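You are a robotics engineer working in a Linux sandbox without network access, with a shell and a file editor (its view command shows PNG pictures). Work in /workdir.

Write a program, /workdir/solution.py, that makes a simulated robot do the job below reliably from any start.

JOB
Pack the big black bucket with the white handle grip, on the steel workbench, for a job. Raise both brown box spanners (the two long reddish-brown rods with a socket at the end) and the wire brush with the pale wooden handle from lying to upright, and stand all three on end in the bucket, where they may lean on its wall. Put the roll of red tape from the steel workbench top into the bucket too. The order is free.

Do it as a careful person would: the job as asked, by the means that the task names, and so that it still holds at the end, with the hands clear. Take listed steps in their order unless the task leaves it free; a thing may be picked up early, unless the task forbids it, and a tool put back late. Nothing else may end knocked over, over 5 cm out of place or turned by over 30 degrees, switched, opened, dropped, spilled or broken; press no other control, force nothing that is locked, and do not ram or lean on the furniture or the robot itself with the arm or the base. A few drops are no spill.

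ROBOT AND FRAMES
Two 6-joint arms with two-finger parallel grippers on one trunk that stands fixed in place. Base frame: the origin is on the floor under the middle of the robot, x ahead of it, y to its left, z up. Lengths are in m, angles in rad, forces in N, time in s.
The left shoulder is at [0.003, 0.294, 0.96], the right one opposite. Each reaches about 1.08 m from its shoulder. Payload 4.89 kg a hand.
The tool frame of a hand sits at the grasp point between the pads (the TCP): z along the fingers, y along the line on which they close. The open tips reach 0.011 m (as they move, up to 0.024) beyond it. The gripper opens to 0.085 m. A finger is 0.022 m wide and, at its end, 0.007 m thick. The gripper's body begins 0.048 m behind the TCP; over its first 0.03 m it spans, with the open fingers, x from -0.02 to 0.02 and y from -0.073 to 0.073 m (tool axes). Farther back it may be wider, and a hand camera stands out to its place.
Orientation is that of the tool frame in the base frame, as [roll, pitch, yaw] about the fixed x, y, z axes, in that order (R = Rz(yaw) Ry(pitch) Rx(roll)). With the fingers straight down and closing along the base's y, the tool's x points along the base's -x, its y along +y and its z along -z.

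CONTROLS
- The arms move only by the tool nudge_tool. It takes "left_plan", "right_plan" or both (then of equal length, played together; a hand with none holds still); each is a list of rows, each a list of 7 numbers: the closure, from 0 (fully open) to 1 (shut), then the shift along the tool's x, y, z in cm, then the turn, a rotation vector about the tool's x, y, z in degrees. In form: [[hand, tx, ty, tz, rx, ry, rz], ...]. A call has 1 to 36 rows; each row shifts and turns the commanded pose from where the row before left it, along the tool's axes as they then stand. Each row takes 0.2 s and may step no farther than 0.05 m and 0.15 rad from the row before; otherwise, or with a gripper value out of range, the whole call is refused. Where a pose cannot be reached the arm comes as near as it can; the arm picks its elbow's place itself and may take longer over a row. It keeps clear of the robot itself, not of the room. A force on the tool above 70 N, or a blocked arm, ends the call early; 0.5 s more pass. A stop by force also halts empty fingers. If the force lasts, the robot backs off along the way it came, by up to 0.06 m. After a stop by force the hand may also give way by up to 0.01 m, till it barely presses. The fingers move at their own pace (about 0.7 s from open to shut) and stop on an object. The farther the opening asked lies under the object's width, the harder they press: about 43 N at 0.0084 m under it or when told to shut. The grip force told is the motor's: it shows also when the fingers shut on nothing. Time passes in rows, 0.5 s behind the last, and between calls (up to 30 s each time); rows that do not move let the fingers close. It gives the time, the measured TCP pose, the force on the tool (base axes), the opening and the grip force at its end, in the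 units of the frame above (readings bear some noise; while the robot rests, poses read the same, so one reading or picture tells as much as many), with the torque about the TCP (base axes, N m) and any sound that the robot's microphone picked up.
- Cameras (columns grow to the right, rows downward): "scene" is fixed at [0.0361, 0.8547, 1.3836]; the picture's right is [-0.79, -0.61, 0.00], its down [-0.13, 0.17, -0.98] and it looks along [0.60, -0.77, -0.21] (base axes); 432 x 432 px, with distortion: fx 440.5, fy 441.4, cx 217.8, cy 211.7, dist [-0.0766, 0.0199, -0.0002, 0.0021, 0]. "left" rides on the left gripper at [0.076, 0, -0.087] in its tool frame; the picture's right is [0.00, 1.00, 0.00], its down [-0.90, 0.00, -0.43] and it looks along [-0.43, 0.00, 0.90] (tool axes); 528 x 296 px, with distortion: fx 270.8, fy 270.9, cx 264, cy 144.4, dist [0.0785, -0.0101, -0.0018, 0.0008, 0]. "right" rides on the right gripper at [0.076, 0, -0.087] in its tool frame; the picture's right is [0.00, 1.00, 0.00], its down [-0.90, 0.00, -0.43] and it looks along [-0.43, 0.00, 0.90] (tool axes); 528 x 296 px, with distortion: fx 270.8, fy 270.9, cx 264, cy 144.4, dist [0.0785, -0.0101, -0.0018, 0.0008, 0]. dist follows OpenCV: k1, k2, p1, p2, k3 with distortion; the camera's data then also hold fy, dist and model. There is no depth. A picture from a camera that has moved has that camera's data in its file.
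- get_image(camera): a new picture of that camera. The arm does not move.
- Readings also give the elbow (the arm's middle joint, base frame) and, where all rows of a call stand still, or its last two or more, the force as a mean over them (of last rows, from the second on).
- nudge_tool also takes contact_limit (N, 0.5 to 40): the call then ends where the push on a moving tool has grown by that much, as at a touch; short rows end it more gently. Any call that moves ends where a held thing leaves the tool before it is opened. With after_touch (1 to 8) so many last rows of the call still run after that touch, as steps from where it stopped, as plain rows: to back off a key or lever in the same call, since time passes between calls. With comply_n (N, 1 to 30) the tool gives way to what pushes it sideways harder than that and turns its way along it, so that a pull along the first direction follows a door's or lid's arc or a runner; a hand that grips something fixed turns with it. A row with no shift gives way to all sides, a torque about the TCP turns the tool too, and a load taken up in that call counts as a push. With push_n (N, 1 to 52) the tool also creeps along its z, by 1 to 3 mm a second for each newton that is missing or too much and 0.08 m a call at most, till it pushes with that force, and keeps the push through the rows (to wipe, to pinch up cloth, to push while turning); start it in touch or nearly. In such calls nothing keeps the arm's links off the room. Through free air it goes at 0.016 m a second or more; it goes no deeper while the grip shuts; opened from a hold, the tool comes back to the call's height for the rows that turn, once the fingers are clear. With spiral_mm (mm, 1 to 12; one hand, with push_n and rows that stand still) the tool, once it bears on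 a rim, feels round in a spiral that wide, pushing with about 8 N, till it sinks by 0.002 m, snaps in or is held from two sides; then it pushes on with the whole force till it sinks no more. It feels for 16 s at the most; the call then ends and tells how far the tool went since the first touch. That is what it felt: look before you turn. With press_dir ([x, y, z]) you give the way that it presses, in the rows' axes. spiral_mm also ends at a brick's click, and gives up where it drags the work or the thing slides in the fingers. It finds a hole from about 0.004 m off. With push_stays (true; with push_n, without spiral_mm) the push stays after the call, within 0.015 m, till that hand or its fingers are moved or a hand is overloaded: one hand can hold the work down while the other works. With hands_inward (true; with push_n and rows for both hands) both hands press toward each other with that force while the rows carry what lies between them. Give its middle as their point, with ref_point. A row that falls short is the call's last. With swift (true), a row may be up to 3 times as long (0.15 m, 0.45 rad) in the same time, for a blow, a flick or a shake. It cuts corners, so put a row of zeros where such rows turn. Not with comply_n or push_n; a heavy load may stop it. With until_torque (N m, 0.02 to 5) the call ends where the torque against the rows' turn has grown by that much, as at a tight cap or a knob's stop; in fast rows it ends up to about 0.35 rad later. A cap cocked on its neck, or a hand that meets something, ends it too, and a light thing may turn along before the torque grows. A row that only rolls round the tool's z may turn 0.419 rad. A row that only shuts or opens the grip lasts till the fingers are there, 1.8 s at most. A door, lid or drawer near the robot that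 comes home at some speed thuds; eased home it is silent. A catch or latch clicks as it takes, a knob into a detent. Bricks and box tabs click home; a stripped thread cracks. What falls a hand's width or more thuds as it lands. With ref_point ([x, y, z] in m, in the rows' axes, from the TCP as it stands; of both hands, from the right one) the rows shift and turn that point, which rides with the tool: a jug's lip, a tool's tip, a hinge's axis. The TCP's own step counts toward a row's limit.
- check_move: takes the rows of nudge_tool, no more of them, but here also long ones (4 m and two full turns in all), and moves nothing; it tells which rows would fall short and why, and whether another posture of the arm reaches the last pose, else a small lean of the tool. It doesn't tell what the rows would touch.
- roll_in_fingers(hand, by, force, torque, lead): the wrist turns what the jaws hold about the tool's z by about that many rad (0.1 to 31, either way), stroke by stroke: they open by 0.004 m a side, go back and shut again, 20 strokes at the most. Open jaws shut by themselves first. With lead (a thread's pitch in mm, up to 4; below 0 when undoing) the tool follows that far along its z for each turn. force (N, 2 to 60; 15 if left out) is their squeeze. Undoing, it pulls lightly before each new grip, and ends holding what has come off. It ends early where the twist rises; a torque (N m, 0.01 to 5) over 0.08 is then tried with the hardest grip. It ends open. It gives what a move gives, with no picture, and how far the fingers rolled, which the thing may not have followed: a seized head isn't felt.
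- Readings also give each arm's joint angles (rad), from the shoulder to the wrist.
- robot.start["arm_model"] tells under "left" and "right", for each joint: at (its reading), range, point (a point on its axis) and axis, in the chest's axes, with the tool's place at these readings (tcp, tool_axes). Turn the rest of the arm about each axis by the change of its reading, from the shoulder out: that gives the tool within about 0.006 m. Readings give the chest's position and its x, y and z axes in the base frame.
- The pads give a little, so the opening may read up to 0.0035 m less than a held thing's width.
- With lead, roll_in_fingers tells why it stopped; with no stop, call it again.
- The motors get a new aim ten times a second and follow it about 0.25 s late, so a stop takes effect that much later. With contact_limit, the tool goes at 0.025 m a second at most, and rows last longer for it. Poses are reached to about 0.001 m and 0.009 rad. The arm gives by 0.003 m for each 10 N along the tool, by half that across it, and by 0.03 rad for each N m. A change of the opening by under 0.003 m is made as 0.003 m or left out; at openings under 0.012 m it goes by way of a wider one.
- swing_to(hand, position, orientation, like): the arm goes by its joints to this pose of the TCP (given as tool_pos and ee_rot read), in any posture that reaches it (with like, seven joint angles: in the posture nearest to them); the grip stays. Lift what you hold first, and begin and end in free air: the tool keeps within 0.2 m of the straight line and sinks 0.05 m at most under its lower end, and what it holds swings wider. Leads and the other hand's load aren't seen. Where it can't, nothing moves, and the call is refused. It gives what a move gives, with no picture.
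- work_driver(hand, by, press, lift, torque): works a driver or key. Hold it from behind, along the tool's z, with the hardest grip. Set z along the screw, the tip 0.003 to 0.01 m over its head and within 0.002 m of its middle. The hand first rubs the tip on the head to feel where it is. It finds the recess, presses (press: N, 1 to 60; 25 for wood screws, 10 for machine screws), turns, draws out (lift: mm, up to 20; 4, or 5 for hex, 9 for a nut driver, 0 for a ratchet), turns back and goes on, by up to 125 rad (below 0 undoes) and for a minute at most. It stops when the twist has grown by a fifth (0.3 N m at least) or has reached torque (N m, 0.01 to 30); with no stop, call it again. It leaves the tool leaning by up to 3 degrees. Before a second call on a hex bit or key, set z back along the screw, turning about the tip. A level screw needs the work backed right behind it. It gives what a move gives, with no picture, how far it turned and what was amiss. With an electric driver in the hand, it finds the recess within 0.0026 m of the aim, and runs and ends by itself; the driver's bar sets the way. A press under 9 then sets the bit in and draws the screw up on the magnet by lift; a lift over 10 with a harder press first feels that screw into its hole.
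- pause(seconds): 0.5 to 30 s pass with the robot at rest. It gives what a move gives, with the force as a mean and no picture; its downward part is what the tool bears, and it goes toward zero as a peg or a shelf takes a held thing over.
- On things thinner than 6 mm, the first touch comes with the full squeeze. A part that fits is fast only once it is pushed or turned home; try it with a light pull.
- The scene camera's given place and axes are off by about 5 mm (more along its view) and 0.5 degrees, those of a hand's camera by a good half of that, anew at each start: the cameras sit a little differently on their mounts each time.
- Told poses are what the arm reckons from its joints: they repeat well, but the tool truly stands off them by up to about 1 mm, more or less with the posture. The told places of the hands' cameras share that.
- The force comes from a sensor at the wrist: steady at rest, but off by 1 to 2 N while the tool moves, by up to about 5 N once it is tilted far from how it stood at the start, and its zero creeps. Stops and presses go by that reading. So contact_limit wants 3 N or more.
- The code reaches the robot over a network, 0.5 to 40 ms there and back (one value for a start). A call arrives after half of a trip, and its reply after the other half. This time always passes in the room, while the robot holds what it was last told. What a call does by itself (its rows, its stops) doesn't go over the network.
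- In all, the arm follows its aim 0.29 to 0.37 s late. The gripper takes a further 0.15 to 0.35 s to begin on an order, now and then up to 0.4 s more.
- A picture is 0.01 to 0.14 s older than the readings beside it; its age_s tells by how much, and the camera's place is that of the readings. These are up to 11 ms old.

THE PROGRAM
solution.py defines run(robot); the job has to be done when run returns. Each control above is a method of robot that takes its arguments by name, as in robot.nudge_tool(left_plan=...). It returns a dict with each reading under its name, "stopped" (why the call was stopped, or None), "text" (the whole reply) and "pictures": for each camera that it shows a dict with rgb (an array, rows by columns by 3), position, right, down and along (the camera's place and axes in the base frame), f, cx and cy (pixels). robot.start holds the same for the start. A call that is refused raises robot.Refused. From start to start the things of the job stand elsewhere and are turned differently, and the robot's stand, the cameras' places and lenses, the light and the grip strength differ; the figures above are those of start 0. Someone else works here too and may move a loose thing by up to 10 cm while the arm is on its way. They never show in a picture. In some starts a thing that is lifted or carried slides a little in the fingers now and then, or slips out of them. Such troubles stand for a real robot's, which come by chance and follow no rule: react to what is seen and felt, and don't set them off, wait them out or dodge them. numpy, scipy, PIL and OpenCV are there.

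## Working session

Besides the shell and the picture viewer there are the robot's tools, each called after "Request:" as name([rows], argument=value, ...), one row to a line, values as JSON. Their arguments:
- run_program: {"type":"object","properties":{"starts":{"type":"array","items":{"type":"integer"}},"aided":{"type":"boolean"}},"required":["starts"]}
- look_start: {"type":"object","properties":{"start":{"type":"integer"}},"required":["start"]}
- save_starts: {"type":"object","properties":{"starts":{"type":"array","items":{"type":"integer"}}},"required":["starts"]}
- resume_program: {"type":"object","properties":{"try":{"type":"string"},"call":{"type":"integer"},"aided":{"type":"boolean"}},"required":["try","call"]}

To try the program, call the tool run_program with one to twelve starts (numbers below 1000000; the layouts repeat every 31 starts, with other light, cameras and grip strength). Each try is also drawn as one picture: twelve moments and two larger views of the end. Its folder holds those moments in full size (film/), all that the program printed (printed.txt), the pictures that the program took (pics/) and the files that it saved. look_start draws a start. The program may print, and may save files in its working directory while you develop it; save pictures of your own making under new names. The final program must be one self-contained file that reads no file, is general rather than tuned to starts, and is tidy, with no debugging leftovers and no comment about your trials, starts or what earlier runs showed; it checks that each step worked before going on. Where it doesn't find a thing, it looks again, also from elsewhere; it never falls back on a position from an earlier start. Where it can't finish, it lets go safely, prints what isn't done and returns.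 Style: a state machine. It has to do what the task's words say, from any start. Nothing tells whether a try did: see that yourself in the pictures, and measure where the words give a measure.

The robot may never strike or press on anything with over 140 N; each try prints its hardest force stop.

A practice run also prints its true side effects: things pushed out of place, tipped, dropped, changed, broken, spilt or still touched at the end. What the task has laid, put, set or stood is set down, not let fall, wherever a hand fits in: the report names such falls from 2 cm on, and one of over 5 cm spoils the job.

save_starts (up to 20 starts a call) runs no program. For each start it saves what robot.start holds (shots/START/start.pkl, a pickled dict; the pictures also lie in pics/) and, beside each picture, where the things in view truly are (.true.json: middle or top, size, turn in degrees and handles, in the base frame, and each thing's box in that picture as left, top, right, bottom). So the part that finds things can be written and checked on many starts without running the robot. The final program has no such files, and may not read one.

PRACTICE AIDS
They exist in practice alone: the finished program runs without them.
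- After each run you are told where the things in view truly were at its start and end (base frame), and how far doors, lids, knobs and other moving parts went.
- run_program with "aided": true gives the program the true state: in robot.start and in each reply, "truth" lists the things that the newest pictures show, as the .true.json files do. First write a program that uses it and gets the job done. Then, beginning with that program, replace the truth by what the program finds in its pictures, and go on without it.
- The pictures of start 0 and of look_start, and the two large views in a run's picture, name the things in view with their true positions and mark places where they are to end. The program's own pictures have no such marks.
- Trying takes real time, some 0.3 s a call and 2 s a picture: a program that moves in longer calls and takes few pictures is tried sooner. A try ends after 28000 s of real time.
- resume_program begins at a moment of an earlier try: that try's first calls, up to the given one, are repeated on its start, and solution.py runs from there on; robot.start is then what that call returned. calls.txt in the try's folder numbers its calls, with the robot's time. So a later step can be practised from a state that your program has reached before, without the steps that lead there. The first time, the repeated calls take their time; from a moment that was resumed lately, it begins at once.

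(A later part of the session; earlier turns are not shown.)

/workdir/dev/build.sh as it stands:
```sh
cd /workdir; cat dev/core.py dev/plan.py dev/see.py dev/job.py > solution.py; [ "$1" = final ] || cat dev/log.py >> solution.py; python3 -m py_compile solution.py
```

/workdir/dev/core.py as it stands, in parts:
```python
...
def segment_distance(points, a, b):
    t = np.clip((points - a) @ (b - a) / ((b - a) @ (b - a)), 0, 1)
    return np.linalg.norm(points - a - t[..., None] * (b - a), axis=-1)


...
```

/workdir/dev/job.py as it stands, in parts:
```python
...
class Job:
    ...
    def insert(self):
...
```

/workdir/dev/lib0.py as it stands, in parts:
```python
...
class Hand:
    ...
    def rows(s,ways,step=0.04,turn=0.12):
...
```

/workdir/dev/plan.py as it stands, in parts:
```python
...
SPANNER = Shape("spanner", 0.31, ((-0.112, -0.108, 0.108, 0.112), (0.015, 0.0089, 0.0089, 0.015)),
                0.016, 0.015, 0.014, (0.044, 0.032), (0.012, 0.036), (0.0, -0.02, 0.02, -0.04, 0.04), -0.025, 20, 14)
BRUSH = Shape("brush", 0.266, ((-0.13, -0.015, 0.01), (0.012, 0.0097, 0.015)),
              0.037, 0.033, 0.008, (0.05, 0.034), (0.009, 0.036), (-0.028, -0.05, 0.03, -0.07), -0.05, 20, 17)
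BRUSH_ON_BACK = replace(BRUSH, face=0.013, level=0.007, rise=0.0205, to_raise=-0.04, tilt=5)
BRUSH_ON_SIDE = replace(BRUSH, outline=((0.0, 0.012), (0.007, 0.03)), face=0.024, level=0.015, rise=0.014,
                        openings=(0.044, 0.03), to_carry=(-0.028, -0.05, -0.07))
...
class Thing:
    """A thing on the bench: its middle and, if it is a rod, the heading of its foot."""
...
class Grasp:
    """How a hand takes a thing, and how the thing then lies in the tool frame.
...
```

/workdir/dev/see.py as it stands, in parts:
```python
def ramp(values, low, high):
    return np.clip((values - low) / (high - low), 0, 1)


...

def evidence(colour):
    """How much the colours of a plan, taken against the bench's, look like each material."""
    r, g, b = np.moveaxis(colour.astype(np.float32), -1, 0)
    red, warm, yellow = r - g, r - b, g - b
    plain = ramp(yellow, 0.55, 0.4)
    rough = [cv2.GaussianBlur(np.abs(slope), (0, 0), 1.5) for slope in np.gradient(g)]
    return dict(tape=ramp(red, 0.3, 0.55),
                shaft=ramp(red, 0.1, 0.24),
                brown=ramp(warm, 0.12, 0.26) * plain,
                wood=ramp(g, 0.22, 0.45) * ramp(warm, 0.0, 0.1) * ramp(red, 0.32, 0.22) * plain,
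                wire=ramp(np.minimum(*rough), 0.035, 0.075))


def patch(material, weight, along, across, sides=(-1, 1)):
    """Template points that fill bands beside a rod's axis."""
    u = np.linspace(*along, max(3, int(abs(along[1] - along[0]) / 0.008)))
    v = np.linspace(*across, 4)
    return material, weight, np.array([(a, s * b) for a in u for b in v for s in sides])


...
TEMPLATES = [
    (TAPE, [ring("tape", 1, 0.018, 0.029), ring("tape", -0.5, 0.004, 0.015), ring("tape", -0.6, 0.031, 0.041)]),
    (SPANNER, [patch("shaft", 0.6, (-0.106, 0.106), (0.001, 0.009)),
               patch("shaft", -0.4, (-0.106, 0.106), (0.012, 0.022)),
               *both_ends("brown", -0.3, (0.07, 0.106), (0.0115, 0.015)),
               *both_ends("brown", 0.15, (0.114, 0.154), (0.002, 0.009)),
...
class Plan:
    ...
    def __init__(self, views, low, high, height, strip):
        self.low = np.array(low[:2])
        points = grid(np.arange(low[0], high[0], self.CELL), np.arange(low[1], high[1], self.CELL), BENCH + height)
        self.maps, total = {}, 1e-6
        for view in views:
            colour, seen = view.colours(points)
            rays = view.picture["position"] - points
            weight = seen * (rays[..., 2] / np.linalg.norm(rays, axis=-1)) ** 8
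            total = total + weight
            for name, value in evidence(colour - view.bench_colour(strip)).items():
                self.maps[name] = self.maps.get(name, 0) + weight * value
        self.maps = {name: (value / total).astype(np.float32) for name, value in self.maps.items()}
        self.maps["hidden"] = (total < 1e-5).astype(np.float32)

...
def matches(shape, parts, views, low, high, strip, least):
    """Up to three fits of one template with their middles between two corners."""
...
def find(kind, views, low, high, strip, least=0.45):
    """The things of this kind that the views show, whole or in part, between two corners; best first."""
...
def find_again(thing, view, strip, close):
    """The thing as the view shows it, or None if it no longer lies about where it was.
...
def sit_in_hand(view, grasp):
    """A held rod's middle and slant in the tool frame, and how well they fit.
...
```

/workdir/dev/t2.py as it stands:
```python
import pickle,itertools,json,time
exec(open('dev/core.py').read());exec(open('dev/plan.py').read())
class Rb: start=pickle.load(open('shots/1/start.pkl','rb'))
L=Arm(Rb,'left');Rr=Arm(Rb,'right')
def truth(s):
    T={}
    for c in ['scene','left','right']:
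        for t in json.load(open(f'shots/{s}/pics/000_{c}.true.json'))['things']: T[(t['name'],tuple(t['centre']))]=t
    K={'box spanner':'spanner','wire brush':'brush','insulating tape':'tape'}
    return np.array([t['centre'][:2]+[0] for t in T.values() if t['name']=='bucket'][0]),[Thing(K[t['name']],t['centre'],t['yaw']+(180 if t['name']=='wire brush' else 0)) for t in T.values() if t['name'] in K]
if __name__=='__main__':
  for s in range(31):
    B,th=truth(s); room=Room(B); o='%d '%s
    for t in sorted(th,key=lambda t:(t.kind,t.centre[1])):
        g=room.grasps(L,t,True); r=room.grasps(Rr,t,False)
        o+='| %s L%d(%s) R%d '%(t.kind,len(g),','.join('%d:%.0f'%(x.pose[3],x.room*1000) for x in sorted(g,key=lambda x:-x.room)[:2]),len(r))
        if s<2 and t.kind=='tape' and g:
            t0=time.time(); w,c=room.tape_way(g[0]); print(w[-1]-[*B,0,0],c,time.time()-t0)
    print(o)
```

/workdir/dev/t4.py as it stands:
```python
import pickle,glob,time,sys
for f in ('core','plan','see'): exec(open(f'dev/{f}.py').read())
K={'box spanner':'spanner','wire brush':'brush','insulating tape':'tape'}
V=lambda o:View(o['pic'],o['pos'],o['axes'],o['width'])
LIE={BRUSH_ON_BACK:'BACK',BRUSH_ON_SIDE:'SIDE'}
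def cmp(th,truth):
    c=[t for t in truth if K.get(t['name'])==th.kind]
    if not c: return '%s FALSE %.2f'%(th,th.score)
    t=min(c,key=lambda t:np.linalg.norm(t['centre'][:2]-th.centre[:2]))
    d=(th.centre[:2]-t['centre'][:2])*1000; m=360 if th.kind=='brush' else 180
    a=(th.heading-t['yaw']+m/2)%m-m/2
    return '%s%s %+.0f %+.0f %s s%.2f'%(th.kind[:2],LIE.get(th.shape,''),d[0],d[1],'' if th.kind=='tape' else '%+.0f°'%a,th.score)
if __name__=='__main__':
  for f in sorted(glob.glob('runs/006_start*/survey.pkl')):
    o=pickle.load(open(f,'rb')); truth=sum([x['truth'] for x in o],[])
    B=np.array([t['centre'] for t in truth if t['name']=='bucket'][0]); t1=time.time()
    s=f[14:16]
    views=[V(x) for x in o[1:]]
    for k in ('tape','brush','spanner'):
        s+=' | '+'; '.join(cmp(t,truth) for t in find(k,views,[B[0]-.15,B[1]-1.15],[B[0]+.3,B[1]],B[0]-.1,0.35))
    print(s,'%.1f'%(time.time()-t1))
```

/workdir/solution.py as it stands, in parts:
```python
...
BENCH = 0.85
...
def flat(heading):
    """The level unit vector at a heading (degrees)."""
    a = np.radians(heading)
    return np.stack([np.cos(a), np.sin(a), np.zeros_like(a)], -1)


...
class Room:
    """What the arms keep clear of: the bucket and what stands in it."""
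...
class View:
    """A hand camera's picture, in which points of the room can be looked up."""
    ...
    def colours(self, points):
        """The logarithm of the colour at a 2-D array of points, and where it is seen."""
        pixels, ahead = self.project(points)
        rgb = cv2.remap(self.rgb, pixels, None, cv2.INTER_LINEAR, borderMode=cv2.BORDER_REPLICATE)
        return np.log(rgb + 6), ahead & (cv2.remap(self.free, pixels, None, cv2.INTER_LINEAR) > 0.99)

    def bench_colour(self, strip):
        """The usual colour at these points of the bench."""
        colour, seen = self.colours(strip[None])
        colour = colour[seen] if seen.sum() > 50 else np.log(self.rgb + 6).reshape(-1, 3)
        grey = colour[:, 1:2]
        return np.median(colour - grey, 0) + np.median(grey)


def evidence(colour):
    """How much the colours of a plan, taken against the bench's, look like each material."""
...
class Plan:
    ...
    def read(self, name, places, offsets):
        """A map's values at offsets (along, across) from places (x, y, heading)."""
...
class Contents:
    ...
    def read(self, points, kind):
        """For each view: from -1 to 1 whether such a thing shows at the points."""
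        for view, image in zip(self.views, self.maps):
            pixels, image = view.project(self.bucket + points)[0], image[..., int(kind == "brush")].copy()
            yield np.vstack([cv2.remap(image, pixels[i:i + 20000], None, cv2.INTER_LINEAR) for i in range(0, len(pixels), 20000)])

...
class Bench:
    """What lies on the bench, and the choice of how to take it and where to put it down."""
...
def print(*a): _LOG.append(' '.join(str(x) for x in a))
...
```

View /workdir/v/a.png

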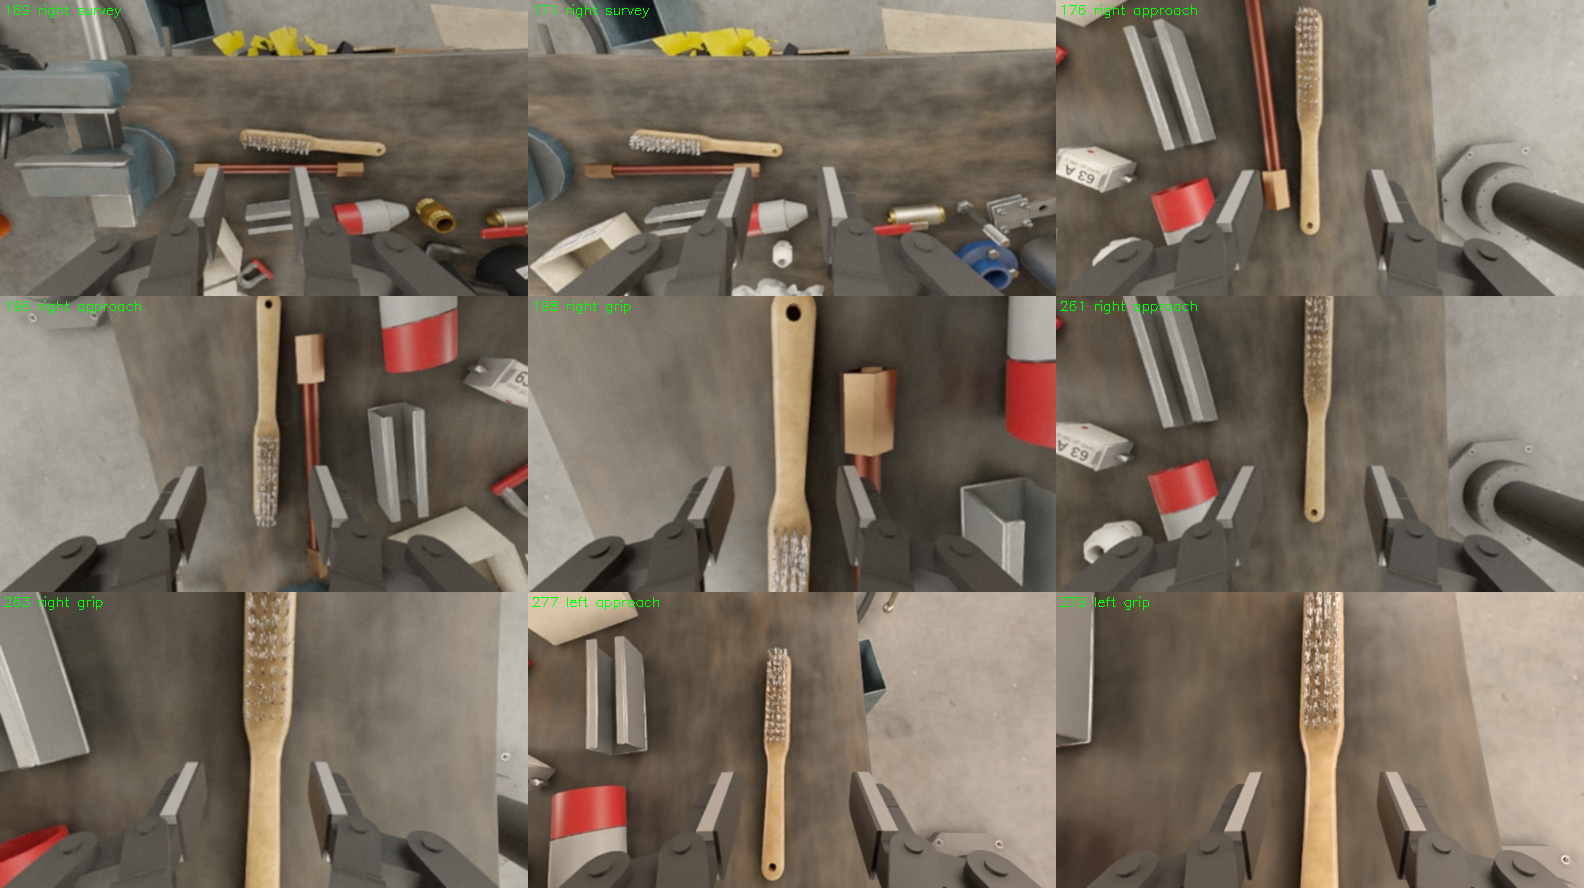

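```bash
cd /workdir; cat dev/t15.py; cat > dev/t21.py <<'E'
# evidence maps round the brush in given shots
import pickle,sys
from PIL import Image
exec(open('solution.py').read().split('import pickle as _pk')[0])
def load(run):
    S=pickle.load(open(f'runs/{run}/shots.pkl','rb'))
    B=[t['centre'] for s in S for t in s['truth'] if t['name']=='bucket'][0]
    return S,Bench(Room(np.array([*B[:2],0])))
def view(s): return View(s['pic'],s['pos'],s['axes'],s['width'])
if __name__=='__main__':
  S,b=load(sys.argv[1]); rows=[]
  for n in map(int,sys.argv[2:]):
    s=min(S,key=lambda s:abs(s['n']-n)); v=view(s)
    t=[t for t in s['truth'] if t['name']=='wire brush'][0]; c=np.array(t['centre'])
    pts=np.array([c[0],c[1],BENCH+.013])+np.arange(-.04,.04,.0015)[:,None,None]*flat(t['yaw']+90.)+np.arange(-.16,.16,.0015)[None,:,None]*flat(float(t['yaw']))
    col,seen=v.colours(pts); rel=col-v.bench_colour(b.strip); e=evidence(rel)
    print(n,'handle r-g %.2f g %.2f r-b %.2f'%tuple(np.median(np.stack([rel[...,0]-rel[...,1],rel[...,1],rel[...,0]-rel[...,2]],-1)[23:30,35:95].reshape(-1,3),0)),'head r-g %.2f g %.2f r-b %.2f'%tuple(np.median(np.stack([rel[...,0]-rel[...,1],rel[...,1],rel[...,0]-rel[...,2]],-1)[23:30,120:180].reshape(-1,3),0)))
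    rows.append(np.hstack([np.clip(np.exp(col)-6,0,255)]+[np.dstack([255*e[k]*seen]*3) for k in('wood','wire')]))
  Image.fromarray(cv2.resize(np.vstack(rows).astype(np.uint8),None,fx=2,fy=2,interpolation=cv2.INTER_NEAREST)).save('v/a.png')
E
python3 dev/t21.py 015_start13 169 171 176 196 198 261 263 277 279
```

```text
import sys;sys.path.insert(0,'dev')
from t4 import *
def bucket_of(S): return np.array([t['centre'] for s in S for t in s['truth'] if t['name']=='bucket'][0])*[1,1,0]
if __name__=='__main__':
  for run,ns in (('012_start3',(88,90,92)),('012_start3',(95,)),('012_start3',(131,)),('012_start3',(149,)),('010_start0',(105,))):
    S=pickle.load(open(f'runs/{run}/shots.pkl','rb')); B=bucket_of(S); o=[s for s in S if s['n'] in ns]
    truth=sum([x['truth'] for x in o],[])
    for sh,parts in TEMPLATES[2:]:
        print(run,ns,'; '.join(cmp(t,truth) for t in matches(sh,parts,[V(x) for x in o],[B[0]-.15,B[1]-1.15],[B[0]+.3,B[1]],B[0]-.1,0.3)[:1]))
169 handle r-g 0.07 g 0.47 r-b 0.24 head r-g 0.05 g 0.25 r-b 0.08
171 handle r-g 0.06 g 0.50 r-b 0.20 head r-g -0.01 g 0.39 r-b -0.05
176 handle r-g 0.06 g 0.46 r-b 0.19 head r-g 0.08 g 0.19 r-b 0.19
196 handle r-g 0.07 g 0.39 r-b 0.25 head r-g 0.03 g 0.18 r-b 0.04
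198 handle r-g 0.09 g 0.28 r-b 0.29 head r-g -0.01 g 0.27 r-b -0.06
261 handle r-g 0.05 g 0.48 r-b 0.18 head r-g 0.07 g 0.20 r-b 0.18
263 handle r-g 0.06 g 0.43 r-b 0.20 head r-g 0.10 g 0.13 r-b 0.25
277 handle r-g 0.07 g 0.52 r-b 0.24 head r-g 0.04 g 0.23 r-b 0.05
279 handle r-g 0.07 g 0.49 r-b 0.25 head r-g 0.03 g 0.18 r-b 0.05
```

View /workdir/v/a.png

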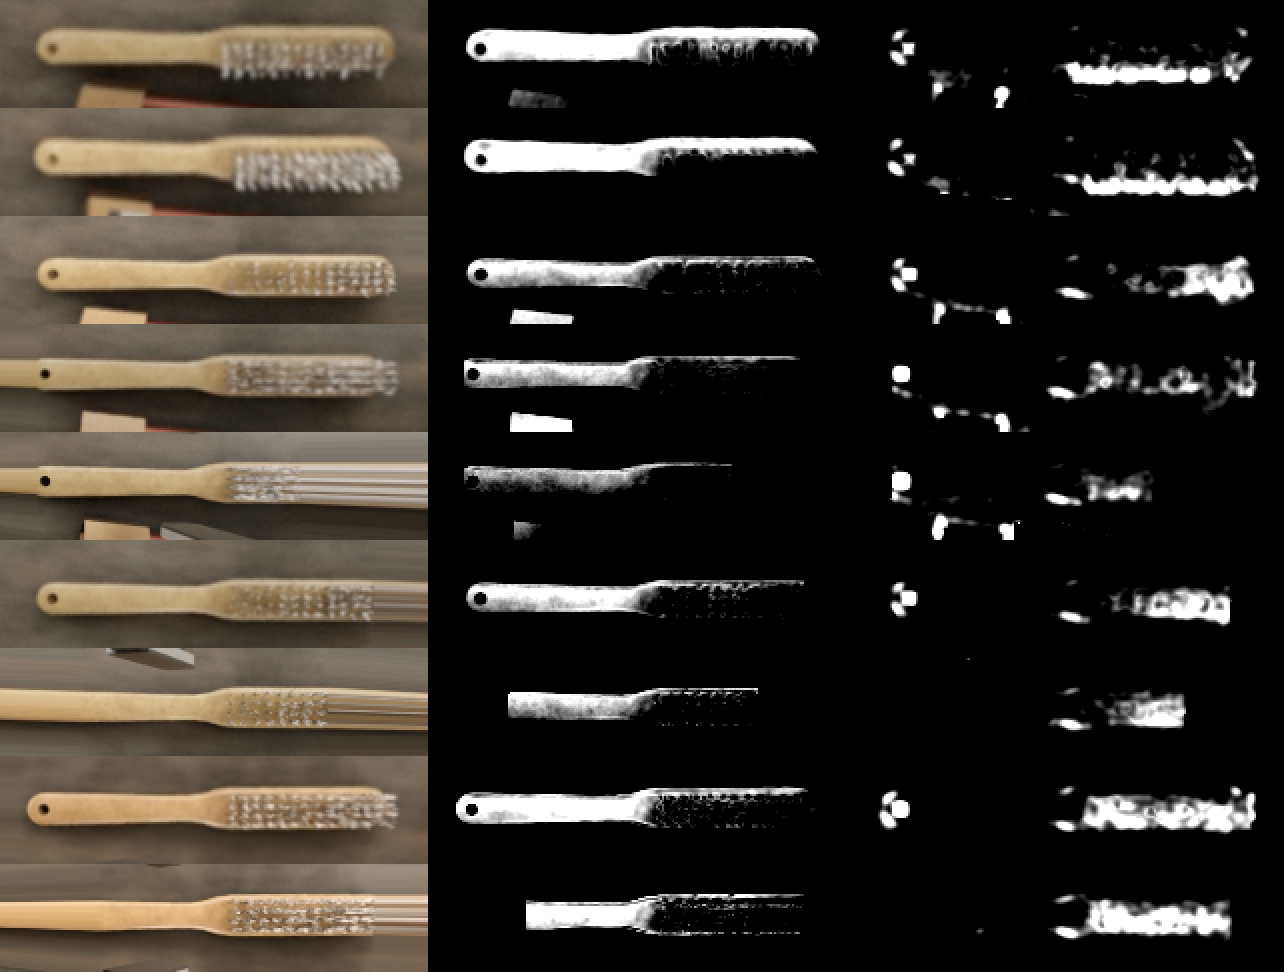

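```bash
cd /workdir; cat > dev/t22.py <<'E'
# brush perception over saved runs
import sys,glob;sys.path.insert(0,'dev')
from t21 import *
from multiprocessing import Pool
def lie(t):
    k=t['tilt']; return BRUSH if k<30 else BRUSH_ON_BACK if k>150 else BRUSH_ON_SIDE
NM={BRUSH:'N',BRUSH_ON_BACK:'B',BRUSH_ON_SIDE:'S'}
def err(f,t):
    d=f.centre-t['centre']; h=float(t['yaw']); return 1000*d@flat(h),1000*d@flat(h+90),(f.heading-h+180)%360-180
def job(run):
    try: S,b=load(run)
    except Exception as e: return []
    out=[]; i=0; seen=set()
    while i<len(S):
        s=S[i]; st=s.get('state',''); grp=[s]
        if st=='survey':
            while i+1<len(S) and S[i+1].get('state')=='survey' and len(grp)<3: i+=1; grp.append(S[i])
        i+=1
        T=[t for g in grp for t in g['truth'] if t['name']=='wire brush' and t['centre'][2]<.885]
        if not T or st not in('survey','approach','grip'): continue
        t=T[-1]; c=np.array(t['centre']); V=[view(g) for g in grp]
        if st=='survey':
            key=tuple(np.round(c,2))
            if key in seen and lie(t) is BRUSH: continue
            seen.add(key); lo,hi=b.corners
        else:
            if np.linalg.norm((s['pos']-c)[:2])>(.12 if st=='approach' else .07) or abs(s['axes'][:,1]@flat(float(t['yaw'])))>.15: continue
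            lo,hi=c-.13,c+.13
        if st=='grip':
            sc=[]
            for sh,parts in TEMPLATES:
                if sh is lie(t):
                    f=find_again(Thing(sh,c+[.002,.002,0],t['yaw']+1.,1,parts),V[0],b.strip,True); sc.append((f.score,*err(f,t)) if f else (0,0,0,0))
            out.append((run,s['n'],st,NM[lie(t)],max(sc),0,0)); continue
        F=[f for sh,parts in TEMPLATES if sh.kind=='brush' for f in matches(sh,parts,V,lo,hi,b.strip,.3)]
        good=[f for f in F if f.shape is lie(t) and np.linalg.norm(f.centre-c)<.03 and abs(err(f,t)[2])<10]
        g=max(good,key=lambda f:f.score) if good else None
        on=lambda f:segment_distance(f.centre[:2],c[:2]-.14*flat(float(t['yaw']))[:2],c[:2]+.14*flat(float(t['yaw']))[:2])<.03
        out.append((run,s['n'],st,NM[lie(t)],(g.score,*err(g,t)) if g else (0,0,0,0),max([f.score for f in F if f not in good and on(f)],default=0),max([f.score for f in F if not on(f)],default=0)))
    return out
if __name__=='__main__':
  runs=[p.split('/')[1] for p in sorted(glob.glob('runs/*/shots.pkl')) if p.split('/')[1]>=(sys.argv[1] if len(sys.argv)>1 else '010')]
  R=sum(Pool(4).map(job,runs),[])
  for l in 'NBS':
    for st in('survey','approach','grip'):
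        r=[x for x in R if x[2]==st and x[3]==l]
        if not r: continue
        a=np.array([[*x[4],x[5],x[6]] for x in r])
        print(l,st,len(r),'score min %.2f med %.2f | err max along %.0f across %.1f ang %.1f | margin min %.2f | false max %.2f'%(a[:,0].min(),np.median(a[:,0]),*np.abs(a[:,1:4]).max(0),(a[:,0]-a[:,4]).min(),a[:,5].max()))
        for x in r:
            if x[4][0]<.58 or x[4][0]-x[5]<.1 or abs(x[4][1])>10: print('    ',x[0],x[1],np.round(x[4],2),'%.2f %.2f'%x[5:])
E
nproc; time python3 dev/t22.py
```

```text
2
N survey 16 score min 0.75 med 0.87 | err max along 7 across 5.0 ang 1.0 | margin min 0.22 | false max 0.40
N approach 40 score min 0.00 med 0.82 | err max along 23 across 6.6 ang 1.0 | margin min -0.56 | false max 0.55
     010_start0 105 [  0.74 -14.21   1.64  -0.2 ] 0.55 0.00
     010_start0 107 [0 0 0 0] 0.55 0.00
     010_start0 128 [0 0 0 0] 0.56 0.00
     010_start0 149 [ 0.61 -4.01  0.82 -0.4 ] 0.51 0.00
     012_start2 89 [  0.91 -12.18  -2.2   -0.4 ] 0.61 0.00
     012_start4 89 [  0.82 -18.03   0.2    0.  ] 0.60 0.00
     012_start5 69 [  0.7  -11.62  -0.85   0.  ] 0.49 0.00
     012_start5 71 [  0.65 -13.9   -1.49   0.  ] 0.56 0.00
     012_start5 89 [ 0.83 22.62 -1.47  0.6 ] 0.56 0.00
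     015_start8 81 [  0.86 -10.95  -2.04   0.  ] 0.62 0.00
N grip 12 score min 0.52 med 0.86 | err max along 3 across 3.9 ang 1.0 | margin min 0.52 | false max 0.00
     015_start3 153 [ 0.52 -1.44  0.45  1.  ] 0.00 0.00
B survey 12 score min 0.50 med 0.71 | err max along 2 across 4.0 ang 2.2 | margin min -0.01 | false max 0.37
     012_start3 88 [ 0.7  -1.48 -3.85  1.8 ] 0.61 0.36
     012_start3 124 [ 0.73 -1.48 -3.85  2.  ] 0.63 0.36
     012_start3 142 [ 0.72 -1.5  -3.35  2.  ] 0.63 0.36
     012_start3 160 [ 0.73 -0.98 -3.83  1.8 ] 0.64 0.36
     012_start3 178 [ 0.73 -1.5  -3.35  2.  ] 0.64 0.37
     015_start13 123 [ 0.51  0.34 -3.72  1.2 ] 0.52 0.00
     015_start13 169 [ 0.51  0.34 -3.4   1.2 ] 0.52 0.00
     015_start13 189 [ 0.54  0.34 -3.4   1.2 ] 0.50 0.00
     015_start13 202 [ 0.5   0.35 -3.9   1.  ] 0.51 0.00
     015_start13 251 [ 0.5  -1.65 -3.96  1.  ] 0.52 0.00
B approach 16 score min 0.00 med 0.72 | err max along 19 across 5.0 ang 2.0 | margin min 0.00 | false max 0.00
     015_start13 176 [0.53 2.57 4.22 1.4 ] 0.38 0.00
     015_start13 179 [0 0 0 0] 0.00 0.00
     015_start13 196 [  0.44 -18.28  -1.7    1.4 ] 0.31 0.00
     015_start13 209 [0.55 3.07 4.23 1.4 ] 0.36 0.00
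     015_start13 212 [0 0 0 0] 0.00 0.00
     015_start13 258 [  0.48 -19.28  -1.61   1.8 ] 0.31 0.00
B grip 3 score min 0.00 med 0.52 | err max along 2 across 5.3 ang 2.4 | margin min 0.00 | false max 0.00
     015_start13 198 [0 0 0 0] 0.00 0.00
     015_start13 263 [ 0.52 -2.24  5.28  2.4 ] 0.00 0.00
real	0m30.812s
user	0m54.275s
sys	0m5.810s
```

```bash
cd /workdir; cp -r dev/see.py dev/v2/see_v3.py; cp dev/job.py dev/v2/job_v3.py; cp dev/plan.py dev/v2/plan_v3.py
python3 - <<'E'
s=open('dev/see.py').read()
old=s[s.index('def evidence(colour):'):s.index('def patch(')]
new='''def evidence(colour, seen):
    """How much the colours of a plan, taken against the bench's, look like each material.

    The bench shines, so lightness counts against what lies close around."""
    r, g, b = np.moveaxis(colour.astype(np.float32), -1, 0)
    red, warm, yellow = r - g, r - b, g - b
    plain = ramp(yellow, 0.55, 0.4)
    around = cv2.morphologyEx(np.where(seen, cv2.blur(g, (5, 5)), np.float32(0.3)), cv2.MORPH_OPEN, np.ones((35, 35)))
    wood = ramp(g - around, 0.28, 0.48) * ramp(warm, 0.0, 0.1) * ramp(red, 0.32, 0.22) * plain
    light = ramp(cv2.blur(g, (3, 3)) - around, 0.1, 0.22)
    rough = [cv2.GaussianBlur(np.abs(slope), (0, 0), 1.5) for slope in np.gradient(g)]
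    return dict(tape=ramp(red, 0.3, 0.55),
                shaft=ramp(red, 0.1, 0.24),
                brown=ramp(warm, 0.12, 0.26) * plain,
                wood=wood,
                light=light,
                wire=np.maximum(ramp(np.minimum(*rough), 0.035, 0.075), light - cv2.blur(wood, (3, 3))))


'''
s=s.replace(old,new).replace("evidence(colour - view.bench_colour(strip)).items()","evidence(colour - view.bench_colour(strip), seen).items()")
open('dev/see.py','w').write(s)
t=open('dev/t21.py').read().replace("e=evidence(rel)","e=evidence(rel,seen)").replace("('wood','wire')","('wood','light','wire')").replace("fx=2,fy=2","fx=1.6,fy=1.6")
open('dev/t21.py','w').write(t)
E
sh dev/build.sh; python3 dev/t21.py 015_start13 169 171 176 196 198 261 263 277 279 >/dev/null; python3 dev/t22.py
```

```text
N survey 16 score min 0.68 med 0.83 | err max along 8 across 4.5 ang 1.6 | margin min 0.26 | false max 0.49
N approach 40 score min 0.00 med 0.86 | err max along 26 across 4.3 ang 1.8 | margin min -0.84 | false max 0.61
     010_start0 80 [0 0 0 0] 0.84 0.00
     012_start1 97 [  0.74 -26.1    2.31   0.  ] 0.69 0.00
     012_start1 115 [  0.86 -13.5   -1.52   0.4 ] 0.63 0.55
     012_start3 69 [  0.36 -17.2   -2.5   -0.8 ] 0.50 0.61
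     012_start3 71 [0 0 0 0] 0.63 0.00
     012_start4 71 [0 0 0 0] 0.68 0.00
     015_start13 90 [  0.61 -11.26   4.29   0.4 ] 0.52 0.00
     015_start3 135 [ 0.4  -4.85 -1.61 -1.8 ] 0.60 0.50
N grip 12 score min 0.00 med 0.84 | err max along 3 across 3.9 ang 1.0 | margin min 0.00 | false max 0.00
     015_start3 137 [0 0 0 0] 0.00 0.00
B survey 12 score min 0.65 med 0.75 | err max along 2 across 3.9 ang 2.6 | margin min 0.08 | false max 0.47
     015_start13 123 [ 0.65  0.27 -1.97  2.6 ] 0.56 0.41
     015_start13 169 [ 0.69 -0.71 -1.93  2.2 ] 0.61 0.46
     015_start13 189 [ 0.71  0.3  -2.72  2.  ] 0.62 0.47
     015_start13 202 [ 0.69 -0.23 -1.74  2.4 ] 0.61 0.42
     015_start13 251 [ 0.71  0.29 -2.22  2.  ] 0.62 0.46
B approach 16 score min 0.00 med 0.80 | err max along 8 across 4.2 ang 1.2 | margin min -0.34 | false max 0.71
     015_start13 179 [0 0 0 0] 0.00 0.71
     015_start13 212 [0 0 0 0] 0.34 0.60
B grip 3 score min 0.76 med 0.78 | err max along 2 across 4.3 ang 1.6 | margin min 0.76 | false max 0.00
```

View /workdir/v/a.png

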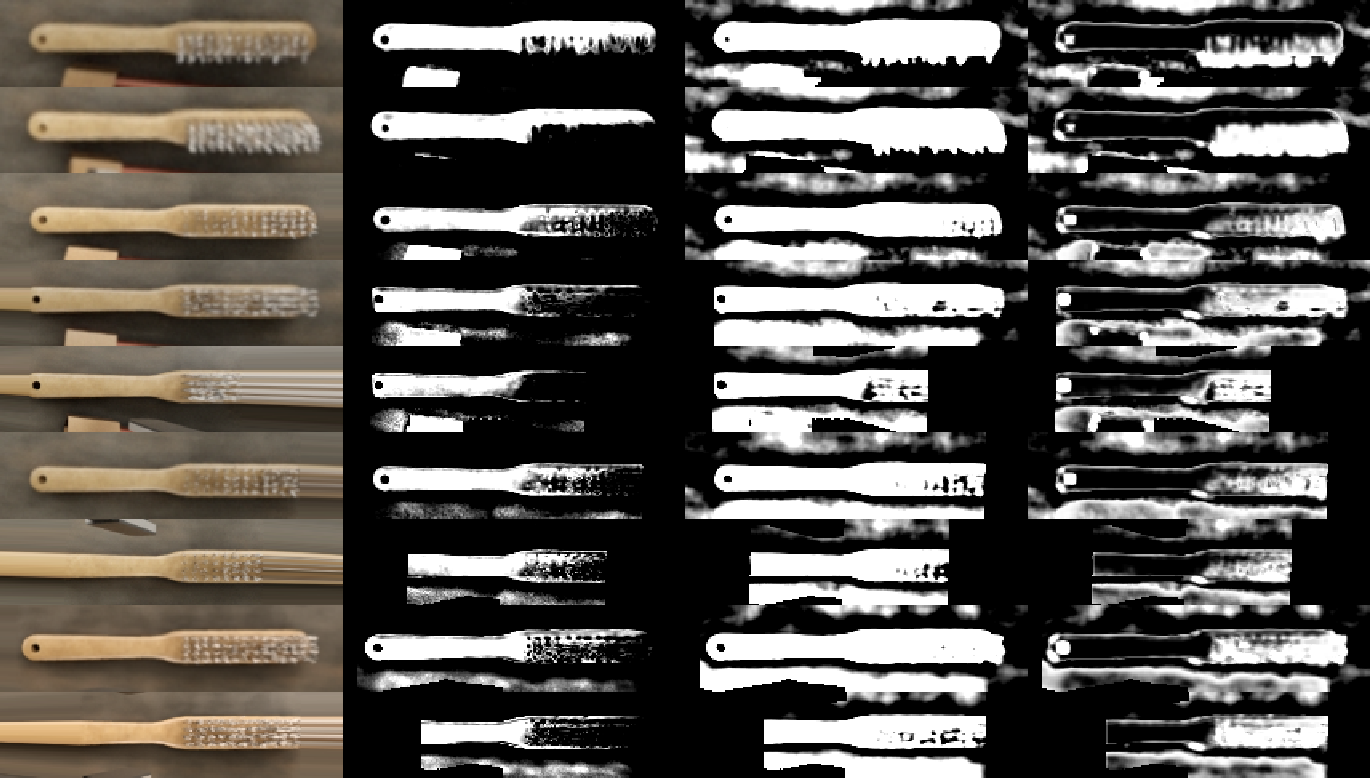

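```bash
cd /workdir; cat > dev/tryev.sh <<'E'
python3 - "$@" <<'P'
import sys
k,w0,w1,l0,l1,cap=sys.argv[1:]
s=open('dev/see.py').read()
old=s[s.index('def evidence(colour, seen):'):s.index('def patch(')]
new='''def evidence(colour, seen):
    """How much the colours of a plan, taken against the bench's, look like each material.

    The bench shines, so lightness counts against what lies close around."""
    r, g, b = np.moveaxis(colour.astype(np.float32), -1, 0)
    red, warm, yellow = r - g, r - b, g - b
    plain = ramp(yellow, 0.55, 0.4)
    levels = (128 + 200 * np.clip(g, -%s, %s) * seen).astype(np.uint8)
    light = g - (cv2.medianBlur(levels, %s).astype(np.float32) - 128) / 200
    wood = ramp(light, %s, %s) * ramp(warm, 0.0, 0.1) * ramp(red, 0.32, 0.22) * plain
    rough = [cv2.GaussianBlur(np.abs(slope), (0, 0), 1.5) for slope in np.gradient(g)]
    return dict(tape=ramp(red, 0.3, 0.55),
                shaft=ramp(red, 0.1, 0.24),
                brown=ramp(warm, 0.12, 0.26) * plain,
                wood=wood,
                wire=np.maximum(ramp(np.minimum(*rough), 0.035, 0.075), ramp(light, %s, %s) - wood))


'''%(cap,cap,k,w0,w1,l0,l1)
open('dev/see.py','w').write(s.replace(old,new))
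P
sh dev/build.sh; python3 dev/t22.py
E
sed -i "s/('wood','light','wire')/('wood','wire')/" dev/t21.py
sh dev/tryev.sh 61 0.22 0.42 0.08 0.18 0.25;  sh dev/tryev.sh 81 0.2 0.38 0.08 0.18 0.2
```

```text
N survey 16 score min 0.73 med 0.87 | err max along 8 across 4.5 ang 0.8 | margin min 0.20 | false max 0.43
N approach 40 score min 0.00 med 0.85 | err max along 24 across 6.1 ang 1.2 | margin min -0.70 | false max 0.43
     012_start1 97 [  0.8  -16.14   1.68  -0.6 ] 0.65 0.00
     012_start2 89 [  0.92 -12.18  -2.7   -0.4 ] 0.61 0.00
     012_start3 69 [ 0.77 -3.79 -2.36 -1.2 ] 0.67 0.00
     012_start4 69 [  0.65 -14.96   0.4    0.6 ] 0.68 0.00
     012_start4 71 [0 0 0 0] 0.70 0.00
     012_start4 89 [  0.83 -23.53   0.16  -0.2 ] 0.65 0.00
     012_start5 71 [  0.8  -14.18  -1.47  -0.4 ] 0.64 0.00
N grip 12 score min 0.62 med 0.87 | err max along 3 across 5.9 ang 1.8 | margin min 0.62 | false max 0.00
B survey 12 score min 0.71 med 0.77 | err max along 1 across 3.8 ang 2.0 | margin min 0.08 | false max 0.43
     015_start13 169 [ 0.73 -0.19 -2.42  1.8 ] 0.64 0.34
     015_start13 202 [ 0.72  0.3  -2.72  1.6 ] 0.64 0.43
B approach 16 score min 0.00 med 0.79 | err max along 9 across 4.0 ang 1.8 | margin min 0.00 | false max 0.00
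     015_start13 179 [0 0 0 0] 0.00 0.00
     015_start13 212 [0 0 0 0] 0.00 0.00
B grip 3 score min 0.43 med 0.68 | err max along 2 across 5.7 ang 2.2 | margin min 0.43 | false max 0.00
     015_start13 198 [ 0.43 -1.95 -5.72  0.2 ] 0.00 0.00
N survey 16 score min 0.78 med 0.87 | err max along 8 across 4.5 ang 0.8 | margin min 0.23 | false max 0.43
N approach 40 score min 0.77 med 0.88 | err max along 18 across 5.1 ang 1.2 | margin min 0.15 | false max 0.42
     012_start1 97 [  0.84 -17.62   1.68   0.  ] 0.65 0.00
     012_start2 89 [  0.93 -12.18  -2.7   -0.4 ] 0.61 0.00
     012_start5 71 [  0.79 -14.17  -1.47  -0.2 ] 0.63 0.00
N grip 12 score min 0.62 med 0.87 | err max along 3 across 5.9 ang 1.8 | margin min 0.62 | false max 0.00
B survey 12 score min 0.70 med 0.77 | err max along 2 across 3.9 ang 2.4 | margin min 0.07 | false max 0.44
     015_start13 169 [ 0.72 -0.19 -2.41  2.  ] 0.64 0.35
     015_start13 189 [ 0.73  0.28 -2.22  2.2 ] 0.65 0.36
     015_start13 202 [ 0.7  -0.23 -1.74  2.4 ] 0.63 0.44
     015_start13 251 [ 0.72 -0.23 -1.73  2.2 ] 0.63 0.36
B approach 16 score min 0.00 med 0.78 | err max along 5 across 4.5 ang 1.8 | margin min 0.00 | false max 0.33
     015_start13 179 [0 0 0 0] 0.00 0.00
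     015_start13 212 [0 0 0 0] 0.00 0.00
B grip 3 score min 0.52 med 0.72 | err max along 2 across 5.2 ang 1.6 | margin min 0.52 | false max 0.00
     015_start13 198 [ 0.52 -1.94 -5.22  0.4 ] 0.00 0.00
```

```bash
cd /workdir
cat > dev/t23.py <<'E'
# all kinds over saved runs: survey / approach / grip scores and errors
import sys,glob;sys.path.insert(0,'dev')
from t21 import *
from multiprocessing import Pool
KN={'box spanner':'spanner','insulating tape':'tape','wire brush':'brush'}
def job(run):
    try: S,b=load(run)
    except Exception as e: return []
    out=[]; i=0; seen=set()
    while i<len(S):
        s=S[i]; st=s.get('state',''); grp=[s]
        if st=='survey':
            while i+1<len(S) and S[i+1].get('state')=='survey' and len(grp)<3: i+=1; grp.append(S[i])
        i+=1
        if st!='survey': continue
        T={(t['name'],tuple(np.round(t['centre'],2))):t for g in grp for t in g['truth'] if t['name'] in KN and t['centre'][2]<.885 and np.linalg.norm(np.array(t['centre'][:2])-b.room.bucket[:2])>.1}
        key=tuple(sorted(T))
        if key in seen: continue
        seen.add(key); V=[view(g) for g in grp]
        for kind in('tape','spanner','brush'):
            F=find(kind,V,*b.corners,b.strip,.3); TT=[t for t in T.values() if KN[t['name']]==kind]
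            hit=lambda f,t:np.linalg.norm((f.centre-t['centre'])[:2])<.03
            for t in TT:
                g=[f for f in F if hit(f,t)]
                out.append((run,s['n'],kind,True,g[0].score if g else 0,1000*np.linalg.norm((g[0].centre-t['centre'])[:2]) if g else 0))
            for f in F:
                if not any(hit(f,t) for t in TT): out.append((run,s['n'],kind,False,f.score,str(f)))
    return out
if __name__=='__main__':
  runs=[p.split('/')[1] for p in sorted(glob.glob('runs/*/shots.pkl')) if p.split('/')[1]>=(sys.argv[1] if len(sys.argv)>1 else '010')]
  R=sum(Pool(2).map(job,runs),[])
  for k in('tape','spanner','brush'):
    g=[r for r in R if r[2]==k and r[3]]; f=[r for r in R if r[2]==k and not r[3]]
    print(k,len(g),'min %.2f med %.2f errmax %.0f'%(min(r[4] for r in g),np.median([r[4] for r in g]),max(r[5] for r in g)),'false max %.2f'%max([r[4] for r in f],default=0))
    for r in sorted(g,key=lambda r:r[4])[:4]+sorted(g,key=lambda r:-r[5])[:2]+sorted(f,key=lambda r:-r[4])[:4]: print('   ',r[0],r[1],r[3],'%.2f'%r[4],r[5] if not r[3] else round(r[5]))
E
time python3 dev/t23.py
```

```text
tape 17 min 0.62 med 0.68 errmax 8 false max 0.67
    015_start3 12 True 0.62 0
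    012_start6 37 True 0.62 3
    012_start1 38 True 0.63 8
    012_start3 12 True 0.63 1
    012_start1 38 True 0.63 8
    012_start1 12 True 0.68 7
    015_start13 52 False 0.67 tape at (0.67, -0.07)
spanner 119 min 0.57 med 0.75 errmax 10 false max 0.75
    012_start1 38 True 0.57 4
    012_start1 88 True 0.59 4
    015_start13 123 True 0.61 4
    012_start5 62 True 0.61 4
    015_start7 61 True 0.73 10
    015_start7 30 True 0.71 8
    015_start13 52 False 0.75 spanner at (0.76, -0.47)
    015_start13 52 False 0.60 spanner at (0.72, -0.11)
    015_start13 189 False 0.51 spanner at (0.96, 0.47)
    015_start13 169 False 0.50 spanner at (0.96, 0.47)
brush 38 min 0.70 med 0.87 errmax 8 false max 0.77
    015_start13 123 True 0.70 2
    015_start13 169 True 0.72 2
    015_start13 251 True 0.72 2
    015_start13 189 True 0.73 2
    012_start1 12 True 0.83 8
    015_start7 12 True 0.88 7
    015_start13 52 False 0.77 brush at (0.60, -0.11)
    015_start15 104 False 0.55 brush at (0.83, -0.41)
    012_start6 137 False 0.53 brush at (1.01, -0.55)
    012_start2 341 False 0.49 brush at (0.94, 0.54)
real	1m24.390s
user	2m30.250s
sys	0m5.979s
```

```bash
cd /workdir; grep -E "seat -?([5-9]|[1-9][0-9])" runs/015_start*/log.txt | cut -c1-100; cat dev/t16.py
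```

```text
runs/015_start13/log.txt:[97 228s] seat 6 fit 0.72 [4. 0. 4.]
runs/015_start15/log.txt:[180 403s] seat 22 fit 0.57 [-6.  0. 27.]
runs/015_start3/log.txt:[91 211s] seat -10 fit 0.78 [-3.  0. 12.]
runs/015_start3/log.txt:[97 225s] seat -10 fit 0.78 [ 4.  0. -1.]
runs/015_start3/log.txt:[103 238s] seat -10 fit 0.80 [ 4.  0. -1.]
runs/015_start3/log.txt:[109 251s] seat -10 fit 0.79 [ 4.  0. -1.]
runs/015_start3/log.txt:[115 264s] seat -8 fit 0.81 [ 3.  0. -0.]
runs/015_start3/log.txt:[204 472s] seat 8 fit 0.69 [-9.  0.  6.]
runs/015_start8/log.txt:[72 160s] seat 6 fit 0.73 [ 3. -0.  8.]
runs/015_start8/log.txt:[146 326s] seat 10 fit 0.80 [-4. -0.  1.]
import sys;sys.path.insert(0,'dev')
from t15 import *
from t2 import L
for f in sum([sorted(glob.glob(f'runs/{a}*/shots.pkl')) for a in sys.argv[1:]],[]):
    out=[]
    for s in pickle.load(open(f,'rb')):
        if s['cam']!='left' or s['state'] not in('grip','insert') or not 0.012<s['width']<0.03 or s['pos'][2]<1.1 and s['state']=='insert': continue
        T=[t for t in s['truth'] if t['name'] in K and t['name']!='insulating tape']
        if not T: continue
        t=min(T,key=lambda t:np.linalg.norm(t['centre']-s['pos'])); k=K[t['name']]
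        if np.linalg.norm(t['centre']-s['pos'])>0.08: continue
        tilt=np.degrees(np.arctan2(s['axes'][2,0],np.hypot(*s['axes'][:2,0])))
        true=t['tilt']-abs(tilt-40); sh=SPANNER if k=='spanner' else BRUSH
        g=Grasp(L,Thing(sh,(0,0)),0,40,sh.to_raise,.04)
        t0=time.time();c,sl,sc=sit_in_hand(V(s),g); g.centre,g.slant=c,sl
        d=(t['centre']-s['pos'])@s['axes']-c
        out.append('%s%d %.0f/%.0f a%.0f(%.1f)'%(k[0],s['n'],sl-40,true,1000*d@g.forward,sc))
    if out: print(f[9:15],' '.join(out),'%.2fs'%(time.time()-t0))
```

```bash
cd /workdir; python3 - <<'E'
import pickle,numpy as np,cv2
from PIL import Image
ims=[]
for run,n in (('015_start15',180),('015_start3',91),('015_start3',89),('015_start3',204),('015_start8',146),('015_start7',94)):
    S=pickle.load(open(f'runs/{run}/shots.pkl','rb')); s=min(S,key=lambda s:abs(s['n']-n)); im=np.array(s['pic']['rgb'])[:,150:380].copy()
    cv2.putText(im,'%s %d'%(run[4:],s['n']),(3,14),0,0.45,(0,255,0)); ims.append(cv2.resize(im,None,fx=1.15,fy=1.15))
Image.fromarray(np.hstack(ims)).save('v/a.png')
E
```

```text
(no output)
```

View /workdir/v/a.png

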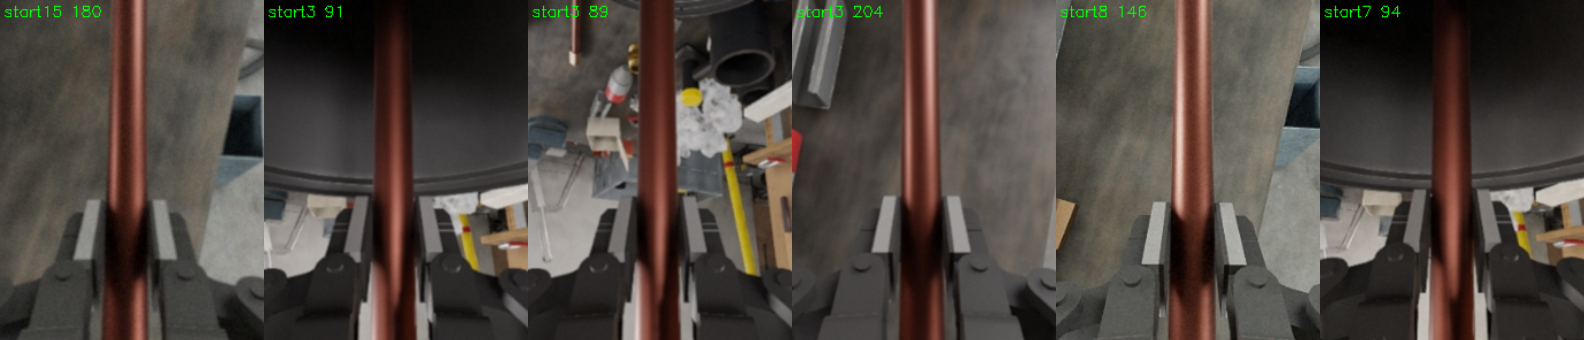

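```bash
cd /workdir; cat > dev/t24.py <<'E'
# sit_in_hand against truth on all saved in-hand shots of the left arm
import sys,glob;sys.path.insert(0,'dev')
from t21 import *
from t20 import L
KN={'box spanner':'spanner','wire brush':'brush'}
R=[]
for f in sorted(glob.glob('runs/01[2-9]*/shots.pkl')):
    for s in pickle.load(open(f,'rb')):
        if s['cam']!='left' or s['state'] not in('grip','insert','carry') or not 0.012<s['width']<0.03 or s['pos'][2]<1.04: continue
        T=[t for t in s['truth'] if t['name'] in KN]
        if not T: continue
        t=min(T,key=lambda t:np.linalg.norm(t['centre']-s['pos'])); k=KN[t['name']]
        if np.linalg.norm(t['centre']-s['pos'])>0.08: continue
        tilt=np.degrees(np.arctan2(s['axes'][2,0],np.hypot(*s['axes'][:2,0])))
        sh=SPANNER if k=='spanner' else BRUSH
        h=t['foot_top_z'][1]-t['foot_top_z'][0]
        true=t['tilt']-abs(tilt-40) if (k=='brush' or h>.1) else (0 if h<.05 else 99)
        if k=='brush' and '015_start13' in f and s['n']>270: continue
        g=Grasp(L,Thing(sh,(0,0)),0,40,sh.to_raise,.04)
        c,sl,sc=sit_in_hand(view(s),g)
        R.append((f[5:-10],s['n'],k[0],'lift' if tilt>30 else 'entry' if s['pos'][2]>1.3 else 'mid',round(sl-40),round(true),round(sc,2)))
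for w in('lift','entry','mid'):
    r=[x for x in R if x[3]==w]; e=np.array([x[4]-x[5] for x in r if abs(x[5])<5]); print(w,len(r),'unturned err',np.percentile(e,[0,5,50,95,100]),'fit',np.percentile([x[6] for x in r],[0,5,50]))
    print('   turned:',[x[:3]+x[4:] for x in r if abs(x[5])>=5])
E
python3 dev/t24.py
```

```text
lift 42 unturned err [-4.   -3.05  2.    8.1  22.  ] fit [0.57  0.701 0.89 ]
   turned: [('012_start4', 144, 's', 18, 15, 0.78), ('012_start4', 194, 's', 18, 15, 0.79)]
entry 37 unturned err [-4.  -3.  -1.5  4.   4. ] fit [0.56  0.738 0.9  ]
   turned: [('012_start1', 250, 's', -12, -43, 0.56), ('012_start2', 298, 's', 0, 8, 1.06), ('012_start4', 146, 's', 18, 15, 1.04), ('012_start4', 196, 's', 18, 15, 0.94), ('015_start8', 148, 's', 2, 9, 0.97)]
mid 45 unturned err [-10. -10.  -2.   2.   3.] fit [0.15  0.534 0.78 ]
   turned: [('012_start1', 252, 's', -12, -43, 0.5), ('012_start1', 254, 's', -28, -42, 0.71), ('012_start2', 300, 's', 2, 16, 0.75), ('012_start2', 377, 's', 0, 6, 0.81), ('012_start4', 148, 's', 16, 15, 0.7), ('012_start4', 150, 's', -4, 15, 0.15), ('012_start4', 198, 's', 16, 14, 0.73), ('012_start4', 200, 's', 12, 15, 0.26), ('015_start8', 151, 's', 2, 6, 0.83)]
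```

```bash
cd /workdir; python3 - <<'E'
import pickle,numpy as np,cv2
from PIL import Image
ims=[]
for run,n in (('012_start1',250),('012_start1',252),('012_start1',254),('012_start2',298),('012_start2',300),('015_start8',148)):
    S=pickle.load(open(f'runs/{run}/shots.pkl','rb')); s=min(S,key=lambda s:abs(s['n']-n)); im=np.array(s['pic']['rgb'])[:,150:380].copy()
    im=(255*(im/255.)**.75).astype(np.uint8)
    t=min([t for t in s['truth'] if t['name']=='box spanner'],key=lambda t:np.linalg.norm(t['centre']-s['pos']))
    print(run,n,np.round(1000*(t['centre']-s['pos'])@s['axes']),t['tilt'],t['foot_top_z'],np.degrees(np.arctan2(s['axes'][2,0],np.hypot(*s['axes'][:2,0]))).round())
    cv2.putText(im,'%s %d'%(run[4:],s['n']),(3,14),0,0.45,(0,255,0)); ims.append(cv2.resize(im,None,fx=1.15,fy=1.15))
Image.fromarray(np.hstack(ims)).save('v/a.png')
E
```

```text
012_start1 250 [-11.   0.  24.] 43 [1.242, 1.469] -46.0
012_start1 252 [-10.  -0.  24.] 40 [1.051, 1.266] -43.0
012_start1 254 [-11.  -0.  24.] 37 [0.989, 1.192] -39.0
012_start2 298 [ 4.  0. 24.] 94 [1.189, 1.501] -46.0
012_start2 300 [ 4. -0. 24.] 98 [0.992, 1.304] -42.0
015_start8 148 [12. -0. 31.] 84 [1.177, 1.488] -35.0
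```

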